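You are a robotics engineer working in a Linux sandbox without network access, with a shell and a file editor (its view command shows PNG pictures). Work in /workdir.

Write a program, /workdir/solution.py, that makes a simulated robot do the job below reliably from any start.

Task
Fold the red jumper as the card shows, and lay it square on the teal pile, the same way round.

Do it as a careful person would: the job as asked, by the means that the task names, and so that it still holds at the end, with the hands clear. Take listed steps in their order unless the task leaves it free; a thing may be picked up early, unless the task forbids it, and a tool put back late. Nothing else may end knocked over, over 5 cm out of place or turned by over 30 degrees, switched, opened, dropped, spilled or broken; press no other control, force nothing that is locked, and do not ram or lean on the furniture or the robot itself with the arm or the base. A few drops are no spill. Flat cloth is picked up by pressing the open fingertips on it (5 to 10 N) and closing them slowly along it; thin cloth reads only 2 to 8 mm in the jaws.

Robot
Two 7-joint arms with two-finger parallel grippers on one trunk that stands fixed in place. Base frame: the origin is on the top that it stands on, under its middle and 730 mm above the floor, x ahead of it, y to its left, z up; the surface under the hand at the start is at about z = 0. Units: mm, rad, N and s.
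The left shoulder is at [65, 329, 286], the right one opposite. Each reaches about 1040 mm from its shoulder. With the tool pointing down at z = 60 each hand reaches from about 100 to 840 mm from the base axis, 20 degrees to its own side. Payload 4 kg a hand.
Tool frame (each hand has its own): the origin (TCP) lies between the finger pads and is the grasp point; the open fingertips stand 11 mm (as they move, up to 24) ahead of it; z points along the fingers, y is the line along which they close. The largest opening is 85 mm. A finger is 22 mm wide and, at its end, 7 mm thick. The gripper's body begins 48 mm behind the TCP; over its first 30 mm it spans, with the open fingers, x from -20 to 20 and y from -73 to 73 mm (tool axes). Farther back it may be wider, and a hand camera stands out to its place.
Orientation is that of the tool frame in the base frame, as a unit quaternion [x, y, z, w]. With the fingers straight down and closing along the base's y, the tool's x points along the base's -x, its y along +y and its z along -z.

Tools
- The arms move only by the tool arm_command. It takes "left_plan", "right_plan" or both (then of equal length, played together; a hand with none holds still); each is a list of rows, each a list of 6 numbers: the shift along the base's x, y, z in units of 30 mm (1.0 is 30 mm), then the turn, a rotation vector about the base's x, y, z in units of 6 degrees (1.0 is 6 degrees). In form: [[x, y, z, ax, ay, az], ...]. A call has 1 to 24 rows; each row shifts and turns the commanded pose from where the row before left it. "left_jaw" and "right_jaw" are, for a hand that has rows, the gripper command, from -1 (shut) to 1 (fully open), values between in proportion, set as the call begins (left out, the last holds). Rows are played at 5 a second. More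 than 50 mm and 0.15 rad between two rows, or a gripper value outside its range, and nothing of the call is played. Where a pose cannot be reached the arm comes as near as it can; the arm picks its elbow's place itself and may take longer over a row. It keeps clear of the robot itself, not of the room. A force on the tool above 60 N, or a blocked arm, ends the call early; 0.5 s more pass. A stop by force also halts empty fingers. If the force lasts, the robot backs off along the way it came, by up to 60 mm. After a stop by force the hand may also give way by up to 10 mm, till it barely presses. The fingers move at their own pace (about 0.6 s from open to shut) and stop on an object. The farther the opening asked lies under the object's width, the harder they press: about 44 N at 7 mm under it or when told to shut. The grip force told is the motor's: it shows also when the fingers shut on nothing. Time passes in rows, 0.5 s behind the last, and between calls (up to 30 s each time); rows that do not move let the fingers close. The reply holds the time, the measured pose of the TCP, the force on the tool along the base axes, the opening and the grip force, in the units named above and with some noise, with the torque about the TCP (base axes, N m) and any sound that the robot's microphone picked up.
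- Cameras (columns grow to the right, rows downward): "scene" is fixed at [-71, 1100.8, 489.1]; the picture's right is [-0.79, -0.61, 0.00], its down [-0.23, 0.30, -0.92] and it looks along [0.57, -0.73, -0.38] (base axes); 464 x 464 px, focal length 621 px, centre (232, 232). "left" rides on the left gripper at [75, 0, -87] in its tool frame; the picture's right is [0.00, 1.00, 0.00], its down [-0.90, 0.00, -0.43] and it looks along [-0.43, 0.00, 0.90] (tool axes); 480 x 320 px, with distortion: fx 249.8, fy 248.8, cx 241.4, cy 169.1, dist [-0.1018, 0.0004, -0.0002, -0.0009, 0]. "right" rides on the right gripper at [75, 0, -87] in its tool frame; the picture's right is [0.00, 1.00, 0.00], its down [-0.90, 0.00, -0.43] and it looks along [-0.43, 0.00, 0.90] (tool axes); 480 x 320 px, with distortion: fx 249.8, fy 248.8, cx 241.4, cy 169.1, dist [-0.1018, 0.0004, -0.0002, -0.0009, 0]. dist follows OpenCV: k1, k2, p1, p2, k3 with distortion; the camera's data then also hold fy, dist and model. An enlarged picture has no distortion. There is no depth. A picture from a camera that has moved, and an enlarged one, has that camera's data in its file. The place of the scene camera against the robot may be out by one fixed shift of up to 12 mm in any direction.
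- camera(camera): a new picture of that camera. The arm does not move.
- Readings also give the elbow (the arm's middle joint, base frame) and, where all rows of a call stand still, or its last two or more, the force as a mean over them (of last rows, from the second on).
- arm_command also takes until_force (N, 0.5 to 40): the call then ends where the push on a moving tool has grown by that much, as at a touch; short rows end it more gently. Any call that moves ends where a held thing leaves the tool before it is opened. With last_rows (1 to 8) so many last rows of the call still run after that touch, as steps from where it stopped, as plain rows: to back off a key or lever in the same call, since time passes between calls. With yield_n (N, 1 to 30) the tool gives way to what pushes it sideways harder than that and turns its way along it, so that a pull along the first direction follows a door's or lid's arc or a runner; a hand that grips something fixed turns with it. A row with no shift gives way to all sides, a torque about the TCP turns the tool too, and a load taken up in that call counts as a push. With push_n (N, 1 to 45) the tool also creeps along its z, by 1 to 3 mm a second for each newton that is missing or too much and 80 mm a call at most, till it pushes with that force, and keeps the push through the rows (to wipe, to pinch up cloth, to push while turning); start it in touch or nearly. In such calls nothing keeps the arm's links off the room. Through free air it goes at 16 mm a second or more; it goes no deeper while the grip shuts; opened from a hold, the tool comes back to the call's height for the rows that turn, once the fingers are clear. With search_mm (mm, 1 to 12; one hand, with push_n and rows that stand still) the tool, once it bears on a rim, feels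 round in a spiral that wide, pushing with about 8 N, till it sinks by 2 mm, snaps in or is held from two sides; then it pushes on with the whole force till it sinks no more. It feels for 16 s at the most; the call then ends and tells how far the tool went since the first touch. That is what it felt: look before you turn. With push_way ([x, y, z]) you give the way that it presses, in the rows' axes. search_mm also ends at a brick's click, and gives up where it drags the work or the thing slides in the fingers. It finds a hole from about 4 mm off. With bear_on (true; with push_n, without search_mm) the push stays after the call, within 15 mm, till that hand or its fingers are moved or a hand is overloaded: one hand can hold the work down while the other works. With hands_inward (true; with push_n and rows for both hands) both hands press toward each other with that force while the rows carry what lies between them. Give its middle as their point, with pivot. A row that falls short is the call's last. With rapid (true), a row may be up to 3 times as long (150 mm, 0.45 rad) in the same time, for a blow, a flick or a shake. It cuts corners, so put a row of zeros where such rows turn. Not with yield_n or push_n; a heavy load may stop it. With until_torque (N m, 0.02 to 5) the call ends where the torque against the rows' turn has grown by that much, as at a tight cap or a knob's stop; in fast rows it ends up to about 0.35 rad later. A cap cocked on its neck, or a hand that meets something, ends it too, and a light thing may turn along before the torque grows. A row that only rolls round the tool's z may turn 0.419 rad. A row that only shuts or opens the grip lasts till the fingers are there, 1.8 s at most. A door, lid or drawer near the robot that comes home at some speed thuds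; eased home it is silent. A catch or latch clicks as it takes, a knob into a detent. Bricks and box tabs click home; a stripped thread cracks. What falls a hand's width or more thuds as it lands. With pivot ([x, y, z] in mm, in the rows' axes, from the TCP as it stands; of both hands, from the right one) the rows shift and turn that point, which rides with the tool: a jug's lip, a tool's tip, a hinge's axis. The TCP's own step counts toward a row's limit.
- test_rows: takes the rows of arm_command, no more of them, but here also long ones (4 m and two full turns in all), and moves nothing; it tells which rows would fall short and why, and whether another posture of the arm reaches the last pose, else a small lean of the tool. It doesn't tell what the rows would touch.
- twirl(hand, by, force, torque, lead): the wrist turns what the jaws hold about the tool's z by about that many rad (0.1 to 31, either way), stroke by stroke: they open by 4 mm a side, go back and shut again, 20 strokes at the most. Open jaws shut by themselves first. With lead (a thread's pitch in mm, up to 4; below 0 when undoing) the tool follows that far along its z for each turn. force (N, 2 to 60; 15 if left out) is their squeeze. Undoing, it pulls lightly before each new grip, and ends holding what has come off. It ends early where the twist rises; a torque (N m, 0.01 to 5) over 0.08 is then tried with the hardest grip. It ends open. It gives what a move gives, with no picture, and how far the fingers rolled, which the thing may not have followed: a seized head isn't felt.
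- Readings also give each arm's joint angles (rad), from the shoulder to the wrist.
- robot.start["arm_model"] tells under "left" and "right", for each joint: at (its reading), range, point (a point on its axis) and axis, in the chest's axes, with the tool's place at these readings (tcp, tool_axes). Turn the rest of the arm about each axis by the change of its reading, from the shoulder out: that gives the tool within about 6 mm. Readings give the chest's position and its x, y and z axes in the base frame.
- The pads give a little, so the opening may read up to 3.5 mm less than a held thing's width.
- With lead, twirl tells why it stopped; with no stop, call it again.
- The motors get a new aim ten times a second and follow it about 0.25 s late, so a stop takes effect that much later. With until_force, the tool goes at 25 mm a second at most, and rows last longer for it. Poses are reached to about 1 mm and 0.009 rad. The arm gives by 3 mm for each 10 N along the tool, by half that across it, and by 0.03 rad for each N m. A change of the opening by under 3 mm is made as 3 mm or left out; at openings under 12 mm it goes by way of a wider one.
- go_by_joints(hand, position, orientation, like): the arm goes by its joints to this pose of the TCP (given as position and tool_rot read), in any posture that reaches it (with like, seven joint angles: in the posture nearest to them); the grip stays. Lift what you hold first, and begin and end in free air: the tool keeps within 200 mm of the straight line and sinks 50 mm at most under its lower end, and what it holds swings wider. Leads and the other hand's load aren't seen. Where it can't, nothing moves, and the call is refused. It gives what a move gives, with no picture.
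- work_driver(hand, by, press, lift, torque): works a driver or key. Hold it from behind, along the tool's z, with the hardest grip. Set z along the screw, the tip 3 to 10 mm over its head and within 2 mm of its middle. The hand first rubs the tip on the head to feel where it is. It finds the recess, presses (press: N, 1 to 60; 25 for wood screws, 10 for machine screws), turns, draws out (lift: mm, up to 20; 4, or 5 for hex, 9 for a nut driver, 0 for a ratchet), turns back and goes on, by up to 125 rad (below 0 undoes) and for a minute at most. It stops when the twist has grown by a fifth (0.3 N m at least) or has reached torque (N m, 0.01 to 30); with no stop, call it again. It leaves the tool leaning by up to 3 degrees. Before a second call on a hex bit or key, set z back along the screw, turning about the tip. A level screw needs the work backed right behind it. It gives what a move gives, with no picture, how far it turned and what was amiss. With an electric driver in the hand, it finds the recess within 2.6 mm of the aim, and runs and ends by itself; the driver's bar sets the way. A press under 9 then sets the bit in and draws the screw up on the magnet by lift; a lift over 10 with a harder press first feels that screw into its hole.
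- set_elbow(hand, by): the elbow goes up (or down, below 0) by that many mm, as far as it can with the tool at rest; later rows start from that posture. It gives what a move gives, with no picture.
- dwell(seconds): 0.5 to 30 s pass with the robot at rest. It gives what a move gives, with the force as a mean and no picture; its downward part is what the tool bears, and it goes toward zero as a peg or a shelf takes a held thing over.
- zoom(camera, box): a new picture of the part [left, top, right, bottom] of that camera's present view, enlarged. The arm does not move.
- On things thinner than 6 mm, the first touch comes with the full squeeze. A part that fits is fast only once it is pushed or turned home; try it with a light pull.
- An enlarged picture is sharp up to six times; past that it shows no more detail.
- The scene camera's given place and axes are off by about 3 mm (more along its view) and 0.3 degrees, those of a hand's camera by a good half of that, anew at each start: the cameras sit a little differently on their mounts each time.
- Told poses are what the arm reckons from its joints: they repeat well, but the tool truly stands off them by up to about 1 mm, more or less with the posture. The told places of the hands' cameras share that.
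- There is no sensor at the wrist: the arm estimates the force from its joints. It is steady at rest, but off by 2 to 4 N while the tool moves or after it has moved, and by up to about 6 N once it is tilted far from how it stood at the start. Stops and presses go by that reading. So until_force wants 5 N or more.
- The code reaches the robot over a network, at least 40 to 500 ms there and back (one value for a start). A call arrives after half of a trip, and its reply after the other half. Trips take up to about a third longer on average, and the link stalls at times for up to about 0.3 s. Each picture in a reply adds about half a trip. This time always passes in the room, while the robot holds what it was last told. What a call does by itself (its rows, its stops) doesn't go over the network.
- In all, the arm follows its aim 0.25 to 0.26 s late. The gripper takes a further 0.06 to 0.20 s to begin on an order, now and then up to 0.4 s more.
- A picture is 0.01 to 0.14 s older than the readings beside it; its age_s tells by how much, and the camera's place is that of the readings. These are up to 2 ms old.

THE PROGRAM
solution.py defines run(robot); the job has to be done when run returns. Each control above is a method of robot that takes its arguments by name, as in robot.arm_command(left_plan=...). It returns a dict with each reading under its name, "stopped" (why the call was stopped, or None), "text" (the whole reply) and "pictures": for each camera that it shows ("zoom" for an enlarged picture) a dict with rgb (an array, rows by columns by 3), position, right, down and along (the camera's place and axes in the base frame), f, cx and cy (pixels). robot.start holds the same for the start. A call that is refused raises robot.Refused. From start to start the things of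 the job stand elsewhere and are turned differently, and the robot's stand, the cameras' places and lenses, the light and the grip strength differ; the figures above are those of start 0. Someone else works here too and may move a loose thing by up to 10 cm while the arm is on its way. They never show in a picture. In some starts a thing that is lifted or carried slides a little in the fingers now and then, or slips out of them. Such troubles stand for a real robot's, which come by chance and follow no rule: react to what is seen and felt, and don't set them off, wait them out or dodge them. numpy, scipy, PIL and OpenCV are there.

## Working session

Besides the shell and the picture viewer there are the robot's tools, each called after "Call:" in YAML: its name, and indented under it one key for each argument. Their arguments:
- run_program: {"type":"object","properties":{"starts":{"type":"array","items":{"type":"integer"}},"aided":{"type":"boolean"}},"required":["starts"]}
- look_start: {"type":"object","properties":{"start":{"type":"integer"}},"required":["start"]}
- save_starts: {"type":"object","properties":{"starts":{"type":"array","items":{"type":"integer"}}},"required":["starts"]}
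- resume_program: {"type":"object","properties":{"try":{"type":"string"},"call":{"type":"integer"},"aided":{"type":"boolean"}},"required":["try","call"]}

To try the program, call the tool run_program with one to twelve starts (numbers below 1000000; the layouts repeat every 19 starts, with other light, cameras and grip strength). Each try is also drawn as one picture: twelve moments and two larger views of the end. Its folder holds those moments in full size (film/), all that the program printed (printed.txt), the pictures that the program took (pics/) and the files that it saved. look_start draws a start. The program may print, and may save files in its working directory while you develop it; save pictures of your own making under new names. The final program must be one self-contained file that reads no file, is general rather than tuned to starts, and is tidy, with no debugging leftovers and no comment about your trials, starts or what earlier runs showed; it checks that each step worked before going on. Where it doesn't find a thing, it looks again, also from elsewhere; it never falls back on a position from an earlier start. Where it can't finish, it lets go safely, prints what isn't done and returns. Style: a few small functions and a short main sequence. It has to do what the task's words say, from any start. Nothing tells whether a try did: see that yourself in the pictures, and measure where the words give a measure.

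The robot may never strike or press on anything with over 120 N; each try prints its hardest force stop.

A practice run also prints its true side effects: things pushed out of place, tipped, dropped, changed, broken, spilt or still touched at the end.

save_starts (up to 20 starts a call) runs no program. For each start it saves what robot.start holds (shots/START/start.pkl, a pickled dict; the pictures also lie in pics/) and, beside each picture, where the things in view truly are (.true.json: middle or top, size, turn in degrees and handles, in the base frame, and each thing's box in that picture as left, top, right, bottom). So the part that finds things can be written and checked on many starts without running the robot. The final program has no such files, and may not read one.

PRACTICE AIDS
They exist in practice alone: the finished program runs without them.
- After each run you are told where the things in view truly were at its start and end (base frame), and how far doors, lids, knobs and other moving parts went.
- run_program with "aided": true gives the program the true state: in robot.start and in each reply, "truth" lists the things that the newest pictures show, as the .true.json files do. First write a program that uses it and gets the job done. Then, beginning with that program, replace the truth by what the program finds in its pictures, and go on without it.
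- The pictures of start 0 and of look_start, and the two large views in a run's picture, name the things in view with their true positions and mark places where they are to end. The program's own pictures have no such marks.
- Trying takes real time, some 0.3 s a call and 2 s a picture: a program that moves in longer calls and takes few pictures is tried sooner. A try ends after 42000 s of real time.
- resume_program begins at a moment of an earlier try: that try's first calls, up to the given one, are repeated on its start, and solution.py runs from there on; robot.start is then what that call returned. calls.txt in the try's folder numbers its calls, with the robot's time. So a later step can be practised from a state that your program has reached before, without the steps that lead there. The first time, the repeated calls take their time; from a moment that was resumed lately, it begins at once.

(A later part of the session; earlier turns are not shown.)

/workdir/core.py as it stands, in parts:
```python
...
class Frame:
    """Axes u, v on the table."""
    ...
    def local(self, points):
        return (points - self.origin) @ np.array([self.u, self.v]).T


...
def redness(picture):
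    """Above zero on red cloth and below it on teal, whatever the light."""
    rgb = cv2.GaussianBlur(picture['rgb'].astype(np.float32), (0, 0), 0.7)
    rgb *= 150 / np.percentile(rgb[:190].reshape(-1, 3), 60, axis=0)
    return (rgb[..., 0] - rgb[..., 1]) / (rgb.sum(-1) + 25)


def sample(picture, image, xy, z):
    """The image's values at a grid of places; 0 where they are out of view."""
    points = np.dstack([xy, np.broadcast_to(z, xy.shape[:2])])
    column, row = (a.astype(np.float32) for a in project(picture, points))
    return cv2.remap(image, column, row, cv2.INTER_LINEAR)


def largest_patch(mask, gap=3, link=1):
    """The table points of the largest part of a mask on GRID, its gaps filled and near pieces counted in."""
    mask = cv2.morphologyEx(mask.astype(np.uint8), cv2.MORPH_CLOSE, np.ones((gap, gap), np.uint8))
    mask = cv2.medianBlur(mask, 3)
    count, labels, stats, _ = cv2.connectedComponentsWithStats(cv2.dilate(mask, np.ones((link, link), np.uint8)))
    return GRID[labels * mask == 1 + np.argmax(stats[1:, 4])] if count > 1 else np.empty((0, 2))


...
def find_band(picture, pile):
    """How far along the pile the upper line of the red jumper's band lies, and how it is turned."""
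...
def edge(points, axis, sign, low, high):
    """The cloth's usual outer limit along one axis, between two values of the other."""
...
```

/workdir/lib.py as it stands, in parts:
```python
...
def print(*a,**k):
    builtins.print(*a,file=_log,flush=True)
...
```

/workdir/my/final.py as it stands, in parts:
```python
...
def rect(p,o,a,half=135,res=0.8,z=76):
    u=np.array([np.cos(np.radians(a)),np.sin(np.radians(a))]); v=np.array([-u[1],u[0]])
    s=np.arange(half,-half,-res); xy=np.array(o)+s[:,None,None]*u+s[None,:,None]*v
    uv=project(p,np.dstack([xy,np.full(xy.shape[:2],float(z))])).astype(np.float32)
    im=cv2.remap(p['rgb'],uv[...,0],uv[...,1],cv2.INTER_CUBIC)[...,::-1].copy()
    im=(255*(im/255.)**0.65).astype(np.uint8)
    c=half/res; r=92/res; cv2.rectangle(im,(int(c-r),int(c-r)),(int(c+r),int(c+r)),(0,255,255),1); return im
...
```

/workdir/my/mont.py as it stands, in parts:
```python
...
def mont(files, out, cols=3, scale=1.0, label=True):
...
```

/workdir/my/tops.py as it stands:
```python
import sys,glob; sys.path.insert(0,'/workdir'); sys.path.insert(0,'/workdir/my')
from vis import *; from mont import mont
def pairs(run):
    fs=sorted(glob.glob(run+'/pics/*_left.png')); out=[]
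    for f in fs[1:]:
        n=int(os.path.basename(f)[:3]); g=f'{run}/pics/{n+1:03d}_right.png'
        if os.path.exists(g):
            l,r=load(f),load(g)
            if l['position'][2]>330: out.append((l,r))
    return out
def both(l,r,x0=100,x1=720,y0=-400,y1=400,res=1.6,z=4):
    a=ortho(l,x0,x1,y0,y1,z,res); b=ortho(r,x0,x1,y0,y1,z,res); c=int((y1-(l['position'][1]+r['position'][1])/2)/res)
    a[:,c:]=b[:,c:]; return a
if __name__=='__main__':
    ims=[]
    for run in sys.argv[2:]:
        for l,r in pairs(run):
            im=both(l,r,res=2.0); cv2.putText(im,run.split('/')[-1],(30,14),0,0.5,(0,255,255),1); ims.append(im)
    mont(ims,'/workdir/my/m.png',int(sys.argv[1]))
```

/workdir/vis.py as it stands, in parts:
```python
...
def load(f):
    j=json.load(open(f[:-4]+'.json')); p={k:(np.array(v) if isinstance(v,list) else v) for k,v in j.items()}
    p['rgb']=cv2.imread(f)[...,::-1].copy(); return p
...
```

```bash
cd /workdir; cp solution.py old/solution041.py; cp -r src old/src041; ls runs/041_start1531 runs/041_start1531/film; cat my/final.py | head -30
```

```text
runs/041_start1531:
calls.txt
film
film.png
pics
printed.txt
solution.py

runs/041_start1531/film:
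00_0s.png
01_28s.png
02_47s.png
03_67s.png
04_91s.png
05_111s.png
06_140s.png
07_168s.png
08_213s.png
09_253s.png
10_312s.png
11_351s.png
"""final.py cols prefix "starts" : end views in the pile's frame (top view + oblique)"""
import sys,glob,re; sys.path.insert(0,'/workdir'); sys.path.insert(0,'/workdir/my')
from tops import *
from stage import runs
def rect(p,o,a,half=135,res=0.8,z=76):
    u=np.array([np.cos(np.radians(a)),np.sin(np.radians(a))]); v=np.array([-u[1],u[0]])
    s=np.arange(half,-half,-res); xy=np.array(o)+s[:,None,None]*u+s[None,:,None]*v
    uv=project(p,np.dstack([xy,np.full(xy.shape[:2],float(z))])).astype(np.float32)
    im=cv2.remap(p['rgb'],uv[...,0],uv[...,1],cv2.INTER_CUBIC)[...,::-1].copy()
    im=(255*(im/255.)**0.65).astype(np.uint8)
    c=half/res; r=92/res; cv2.rectangle(im,(int(c-r),int(c-r)),(int(c+r),int(c+r)),(0,255,255),1); return im
if __name__=='__main__':
    ims=[]; only=sys.argv[3].split()
    for run in runs(sys.argv[2]):
        s=run.split('start')[-1]
        if only and s not in only: continue
        m=re.findall(r'RESULT.* pile (\S+) (\S+) (\S+)',open(run+'/log.txt').read())
        if not m: continue
        x,y,a=map(float,m[-1]); fs=sorted(glob.glob(run+'/pics/*_left.png'))
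        im=rect(load(fs[-2]),(x,y),a); cv2.putText(im,s,(4,14),0,0.5,(255,0,0),1); H=im.shape[0]
        ob=cv2.imread(fs[-1])[:300,70:410]; ob=(255*(ob/255.)**0.65).astype(np.uint8); ob=cv2.resize(ob,(H,H))
        ims.append(np.hstack([im,ob]))
    mont(ims,'/workdir/my/m.png',int(sys.argv[1]))
```

```bash
cd /workdir && cat > my/ends.txt <<'E'
1520 382 626 45 288 611 -74
1521 399 709 60 336 649 -54
1522 359 383 55 273 418 -115
1523 410 425 62 326 434 -102
1525 368 372 59 294 343 -72
1526 403 309 53 331 268 -66
1527 275 496 61 186 491 -83
1528 415 442 59 334 461 -109
1529 414 696 55 330 678 -81
1530 299 598 59 229 645 -122
1531 438 391 39 334 377 -94
E
cat > my/judge.py <<'E'
"""judge.py cols prefix "starts" [idx..]: last look-down in the pile's true end frame (my/ends.txt)"""
import sys,glob,re; sys.path.insert(0,'/workdir'); sys.path.insert(0,'/workdir/my')
from tops import *
from final import rect
import core as S
T={int(l.split()[0]):list(map(float,l.split()[1:])) for l in open('/workdir/my/ends.txt')}; ims=[]; only=sys.argv[3].split()
for run in sorted(glob.glob(f'/workdir/runs/{sys.argv[2]}_*')):
    s=int(run.split('start')[-1])
    if s not in T or (only and str(s) not in only): continue
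    t=T[s]; pile=S.Frame(t[3:5],t[5]+90); fs=sorted(glob.glob(run+'/pics/*_left.png'))
    for i in map(int,sys.argv[4:] or [-1]):
        p=load(fs[i]); q=pile.local(S.largest_patch(S.sample(p,S.redness(p),S.GRID,76)>S.RED,15))
        try: b=np.round(S.find_band(p,pile)); e=[round(S.edge(q,a,k,-70,70)) for a in (0,1) for k in (-1,1)]
        except S.Trouble: b=e=None
        print(s,f'L{s%19}',fs[i][-12:-9],'edges',e,'box',q.min(0).round(),q.max(0).round(),'neck',pile.local(np.array(t[:2])).round(),t[2],'band',b)
        im=rect(p,pile.origin,pile.angle,res=float(os.environ.get('RES',0.85))); cv2.putText(im,f'{s} {fs[i][-12:-9]}',(4,14),0,0.5,(255,0,0),1); ims.append(im)
mont(ims,'/workdir/my/m.png',int(sys.argv[1]))
E
python3 my/judge.py 4 041 ""
```

```text
1520 L0 197 edges [-82, 88, -76, 79] box [-86. -85.] [94. 90.] neck [ 94. -11.] 45.0 band [20. -1.]
1521 L1 217 edges [-75, 87, -77, 94] box [-77. -78.] [95. 99.] neck [86. 12.] 60.0 band [11.  5.]
1522 L2 217 edges [-75, 91, -74, 88] box [-75. -78.] [99. 94.] neck [93.  5.] 55.0 band [14.  0.]
1523 L3 184 edges [-78, 79, -80, 82] box [-80. -84.] [87. 88.] neck [84.  9.] 62.0 band [3. 1.]
1525 L5 208 edges [-84, 77, -89, 89] box [-85. -95.] [83. 93.] neck [79.  5.] 59.0 band [-1. -1.]
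1526 L6 211 edges [-90, 78, -85, 88] box [-91. -98.] [85. 93.] neck [82.  8.] 53.0 band [3. 6.]
1527 L7 463 edges [-89, 86, -99, 90] box [ -93. -104.] [92. 97.] neck [89. -6.] 61.0 band [11. -2.]
1528 L8 187 edges [-83, 78, -76, 87] box [-83. -80.] [83. 95.] neck [83.  8.] 59.0 band [0. 3.]
1529 L9 222 edges [-86, 80, -66, 88] box [-87. -77.] [83. 90.] neck [86.  5.] 55.0 band [2. 3.]
1530 L10 265 edges [-86, 81, -78, 99] box [-86. -89.] [ 87. 103.] neck [84. -3.] 59.0 band [2. 3.]
1531 L11 195 edges [-79, 92, -80, 89] box [-82. -84.] [103.  93.] neck [103.  21.] 39.0 band [24.  7.]
```

View /workdir/my/m.png

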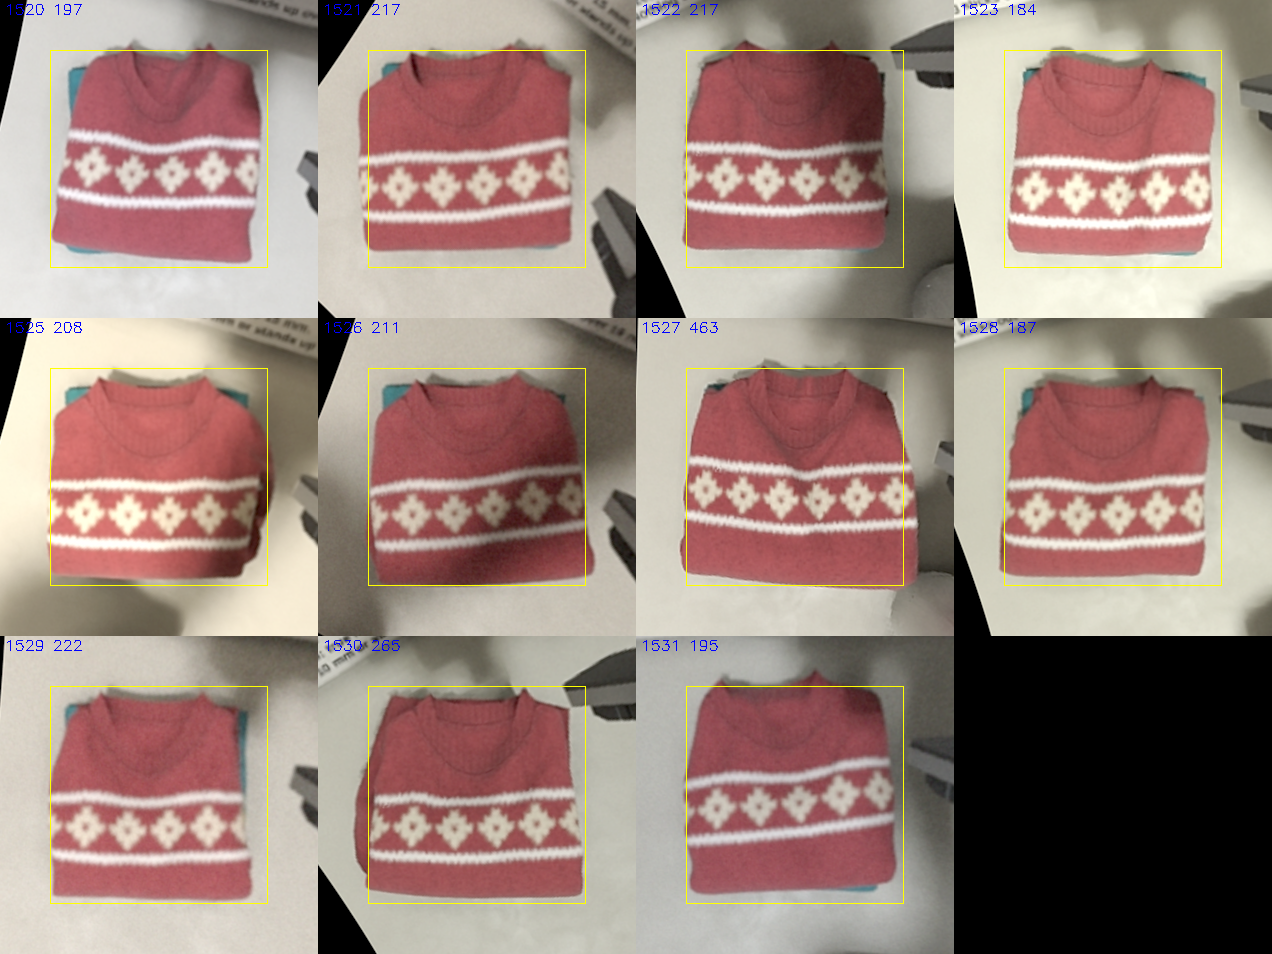

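View /workdir/runs/041_start1531/film.png

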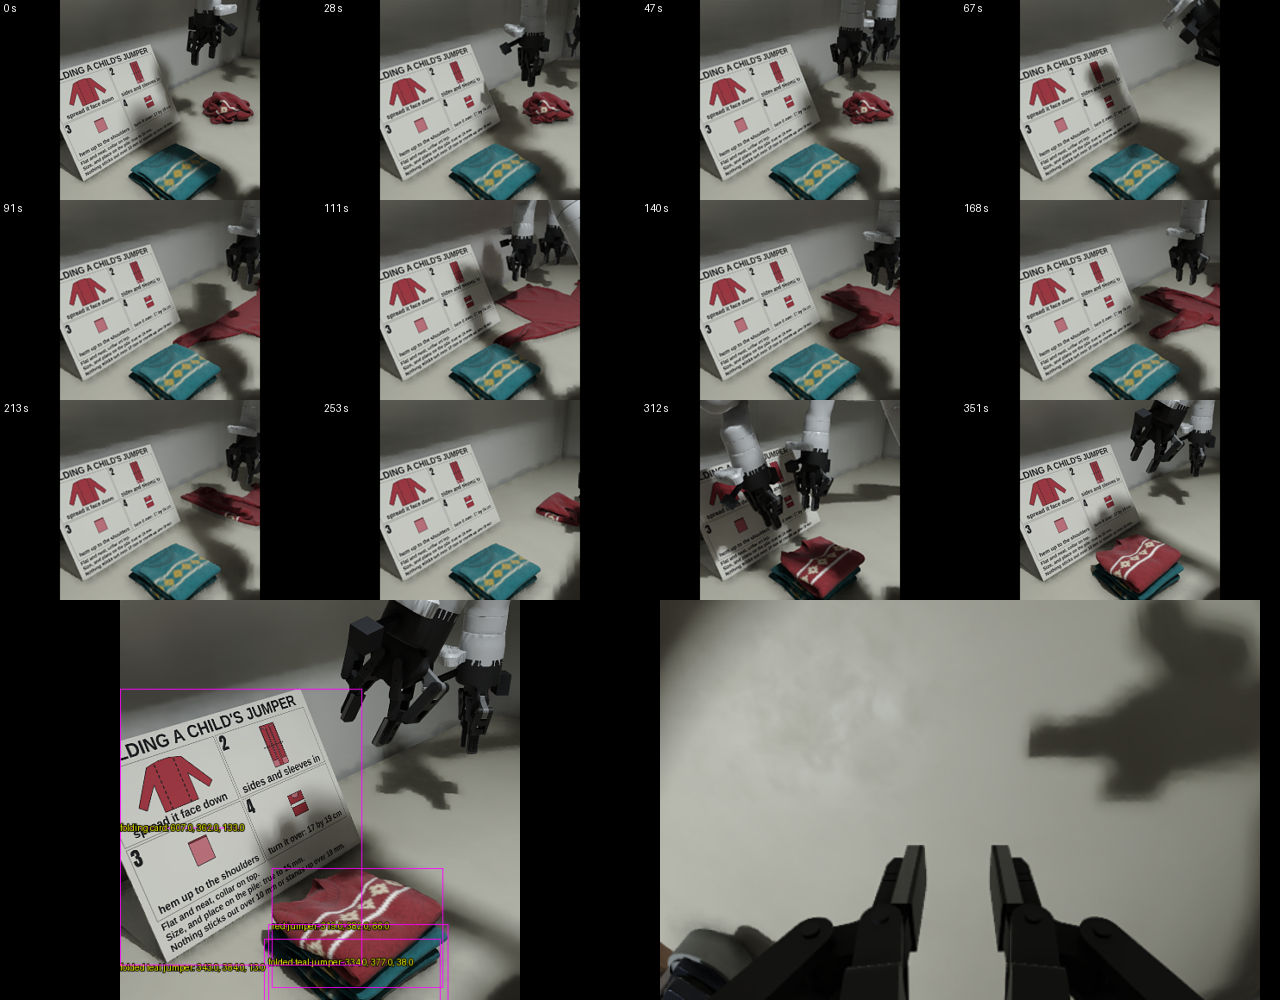

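View /workdir/runs/041_start1524/film.png

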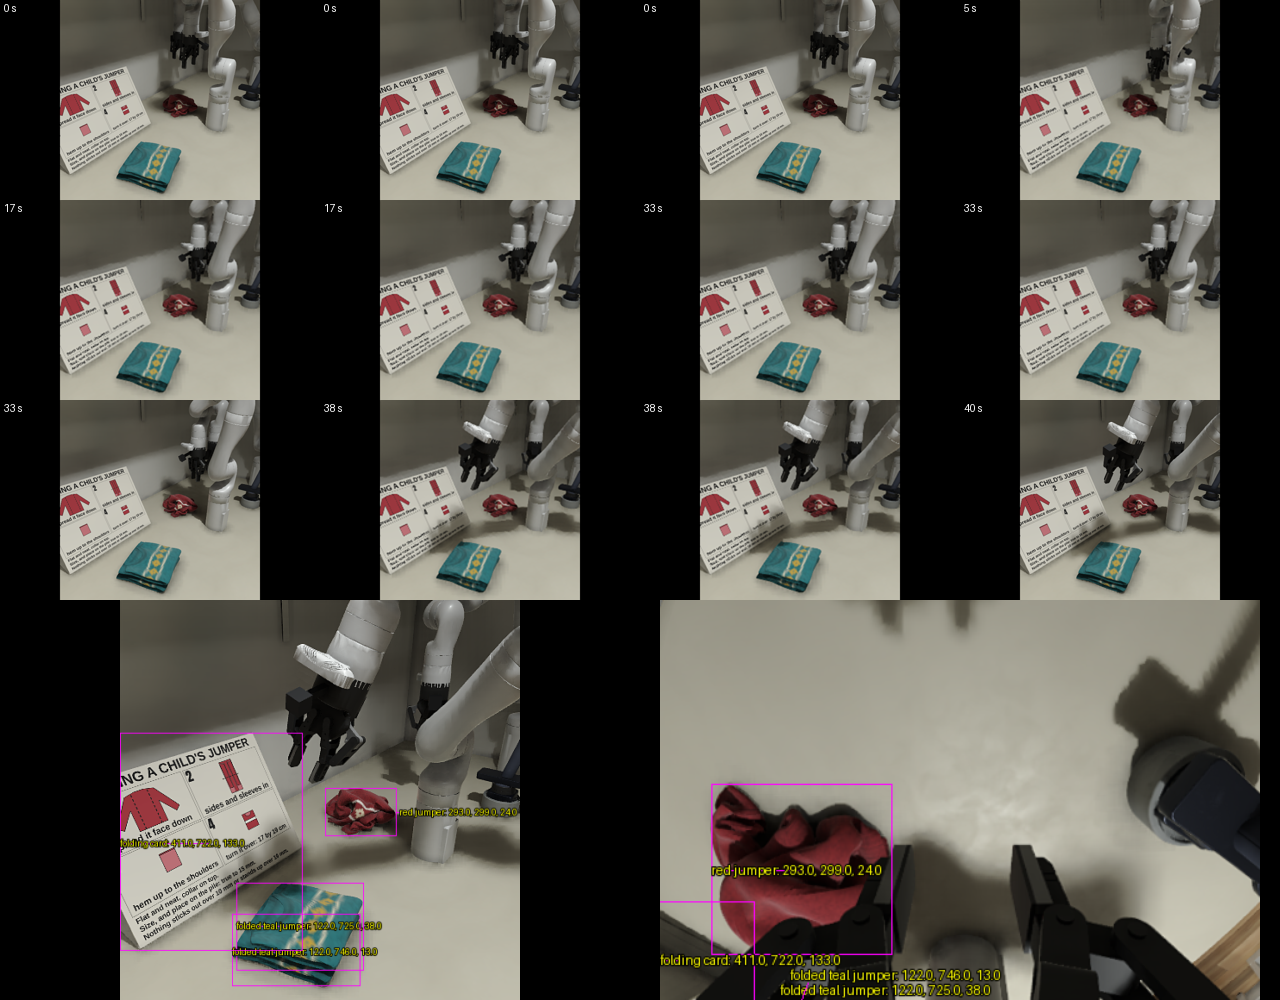

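```bash
cd /workdir; cat src/x_air.py
```

```text
def _shape(polys,o):
    m=np.zeros(GRID.shape[:2],np.uint8)
    for p in polys: cv2.fillPoly(m,[((np.array(p)+o-GRID[0,0])/2)[:,::-1].round().astype(np.int32)],1)
    return GRID[m>0]
def _half(k,st):
    b={0:[(0,0),(0,40),(42,148),(150,148),(355,129),(355,0)],1:[(0,0),(0,40),(20,87),(355,87),(355,0)]}[min(st,1)]
    s={0:[[(42,148),(150,148),(180,330),(140,340)]],1:[[(60,80),(170,80),(150,280),(110,280)]],2:[]}[st]
    return [[(u,k*v) for u,v in p] for p in [b]+s]
_seq=[[[(-55,129),(-55,-129),(150,-148),(150,148)],[(100,-330),(140,-330),(140,330),(100,330)]]]+[_half(1,a)+_half(-1,b) for a,b in ((0,0),(1,0),(1,1),(2,1),(2,2))]+[[[(0,40),(10,88),(185,88),(185,-88),(10,-88),(0,-40)]]]
_look=look
def look(arms,y):
    arms.picture=lambda c:arms.robot.start['pictures'][c]
    _look(arms,y); del arms.picture
    return _shape(_seq.pop(0) if len(_seq)>1 else _seq[0],[min(260,arms.wall-425),y])
_pinch=pinch
def pinch(arms,grips,width,inward=(0,0),press=0.5):
    arms.width=lambda h:3; _pinch(arms,grips,width,inward,press); del arms.width; log(arms,'pinched',True)
def check_held(*a): pass
_let_go=let_go
def let_go(arms,*a): log(arms,'laid',True); _let_go(arms,*a); log(arms,'gone',True)
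_cuffs=locate_cuffs
def locate_cuffs(arms):
    g=_cuffs(arms); c=(g['left']+g['right'])[:2]/2-[40,0]; y=clear_line(arms,arms.pile).origin[1]
    arms.move({'left':pose((arms.wall-360,c[1]+250),200,45),'right':pose(c,150,0)},jaw=85)
    arms.move({'right':pose(c,8,0)}); arms.hold(['right'],0); log(arms,'heap held')
    x=min(c[0],arms.wall-260)
    arms.move({'right':[pose((x,c[1]-100),130,0),pose((x,max(y-520,arms.card[1]-1030)),130,0)]}); arms.hold(['right'],85)
    arms.move({'right':pose((arms.wall-350,y-450),260,0)}); arms.robot.dwell(seconds=2); arms.picture('scene')
    arms.move({h:pose(g[h][:2],180,outward(h,g[h][:2])) for h in HANDS})
    return g
_pile=locate_pile
def locate_pile(arms): arms.pile=_pile(arms); return arms.pile
def snap(*a): pass
def report(arms,*a): log(arms,'end')
def show_truth(a): pass
_b=[(-20,8),(10,0)]
def find_band(*a): return _b.pop(0)
def misfit(*a): return 0
```

```bash
cd /workdir; ls my/*.png | head -50
```

```text
my/m.png
my/m1.png
my/m2.png
my/scenes0.png
my/scenes1.png
```

```bash
cd /workdir
cat > my/tab4.py <<'E'
import glob,re,sys,numpy as np
sys.path.insert(0,'/workdir'); import core as S
for run in sorted(glob.glob('/workdir/runs/0[34]*_start*')):
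    if run.split('/')[-1][:3] not in sys.argv[1:]: continue
    try: t=open(run+'/log.txt').read()
    except: continue
    r=re.search(r'FINAL red jumper (.*)',t); p=re.search(r'FINAL folded teal jumper top (.*)',t)
    if not r or not p: continue
    r,p=eval(r[1]),eval(p[1]); F=S.Frame(p['centre'][:2],p['yaw']+90); c=F.local(np.array(r['corners'])[:,:2])
    b=re.findall(r'box \[ *(\S+) +(\S+) *\] \[ *(\S+) +(\S+) *\]',t)[-1]; b=np.array(b,float)
    n=F.local(np.array(r['neck'][:2]))
    s=int(run.split('start')[-1]); print(f'{s:4d} L{s%19:<2d}',c.round().astype(int).tolist(),'neck',n.round(),'len',round(n[0]-c[:,0].min()),'wid',round(np.ptp(c[:,1])),'seen',(b[2:]-b[:2]).round(),'top',r['top_z'],'open',r['lies_open'])
print(r)
E
python3 my/tab4.py 034 035 036 039 040
```

```text
 914 L2  [[-83, -78], [64, -87], [81, 73], [-81, 95]] neck [86.  0.] len 169 wid 182 seen [171. 175.] top 91.0 open 0.21
 923 L11 [[-90, 81], [-73, -92], [73, -72], [67, 85]] neck [87. 10.] len 177 wid 177 seen [172. 179.] top 92.0 open 0.21
 928 L16 [[-91, 91], [-84, -93], [87, -70], [80, 76]] neck [74.  3.] len 165 wid 185 seen [170. 178.] top 90.0 open 0.23
 930 L18 [[-76, -87], [76, -65], [75, 79], [-91, 86]] neck [80.  9.] len 171 wid 172 seen [172. 180.] top 89.0 open 0.22
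 931 L0  [[-80, 96], [-87, -76], [74, -77], [73, 76]] neck [91.  0.] len 178 wid 173 seen [172. 174.] top 90.0 open 0.21
 937 L6  [[-83, 94], [-80, -88], [90, -65], [78, 94]] neck [84. -1.] len 167 wid 183 seen [170. 183.] top 88.0 open 0.23
 941 L10 [[-79, -94], [81, -73], [62, 90], [-84, 79]] neck [91.  4.] len 176 wid 184 seen [170. 187.] top 89.0 open 0.23
 944 L13 [[-81, 86], [-90, -84], [85, -74], [63, 87]] neck [81. -1.] len 171 wid 171 seen [174. 174.] top 94.0 open 0.22
1033 L7  [[-96, 91], [-99, -105], [29, -81], [2, 94]] neck [ 38. -16.] len 137 wid 199 seen [167. 202.] top 95.0 open 0.21
1071 L7  [[-91, 92], [-82, -87], [73, -77], [69, 77]] neck [90. 12.] len 181 wid 179 seen [186. 184.] top 90.0 open 0.22
1090 L7  [[-76, 108], [-89, -107], [64, -90], [72, 82]] neck [84.  1.] len 172 wid 215 seen [184. 204.] top 86.0 open 0.25
 959 L9  [[-87, 102], [-95, -90], [51, -95], [79, 79]] neck [78. -5.] len 173 wid 197 seen [180. 199.] top 89.0 open 0.24
 960 L10 [[-84, -87], [63, -82], [51, 102], [-96, 98]] neck [84. -1.] len 181 wid 188 seen [182. 190.] top 90.0 open 0.23
 964 L14 [[-82, -86], [86, -76], [91, 81], [-73, 96]] neck [103.  10.] len 184 wid 183 seen [182. 187.] top 89.0 open 0.24
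 979 L10 [[-86, -92], [74, -81], [73, 75], [-84, 78]] neck [85. 11.] len 171 wid 169 seen [171. 174.] top 94.0 open 0.22
1299 L7  [[-86, 96], [-94, -84], [69, -78], [71, 76]] neck [84. -4.] len 178 wid 180 seen [179. 182.] top 90.0 open 0.23
1337 L7  [[-94, 99], [-84, -83], [62, -73], [67, 89]] neck [90. 13.] len 184 wid 182 seen [176. 190.] top 93.0 open 0.24
1344 L14 [[-57, -51], [80, -64], [125, 95], [-3, 136]] neck [115.  10.] len 172 wid 200 seen [181. 208.] top 95.0 open 0.21
1356 L7  [[-74, 86], [-87, -78], [83, -64], [89, 60]] neck [88. -2.] len 176 wid 164 seen [180. 174.] top 96.0 open 0.21
1359 L10 [[-70, -93], [87, -65], [74, 96], [-80, 90]] neck [101.  15.] len 181 wid 189 seen [175. 185.] top 95.0 open 0.24
1375 L7  [[-92, 82], [-96, -82], [58, -79], [71, 80]] neck [81. 13.] len 177 wid 164 seen [179. 168.] top 92.0 open 0.22
1413 L7  [[-93, 104], [-96, -80], [58, -86], [73, 81]] neck [85.  1.] len 181 wid 190 seen [180. 191.] top 89.0 open 0.23
1432 L7  [[-74, 92], [-76, -87], [106, -43], [86, 91]] neck [101.   1.] len 177 wid 179 seen [177. 178.] top 91.0 open 0.23
1344 L14 [[-92, -99], [68, -84], [58, 104], [-90, 99]] neck [95. 24.] len 187 wid 203 seen [181. 193.] top 91.0 open 0.26
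{'name': 'red jumper', 'centre': [257.0, 654.0, 64.0], 'corners': [[143.0, 606.0, 51.0], [283.0, 526.0, 59.0], [382.0, 686.0, 54.0], [258.0, 767.0, 68.0]], 'top_z': 91.0, 'own_corners': [[199.0, 635.0, 69.0], [234.0, 694.0, 75.0], [273.0, 570.0, 65.0], [337.0, 663.0, 60.0]], 'lies_open': 0.26, 'neck': [366.0, 599.0, 49.0]}
```

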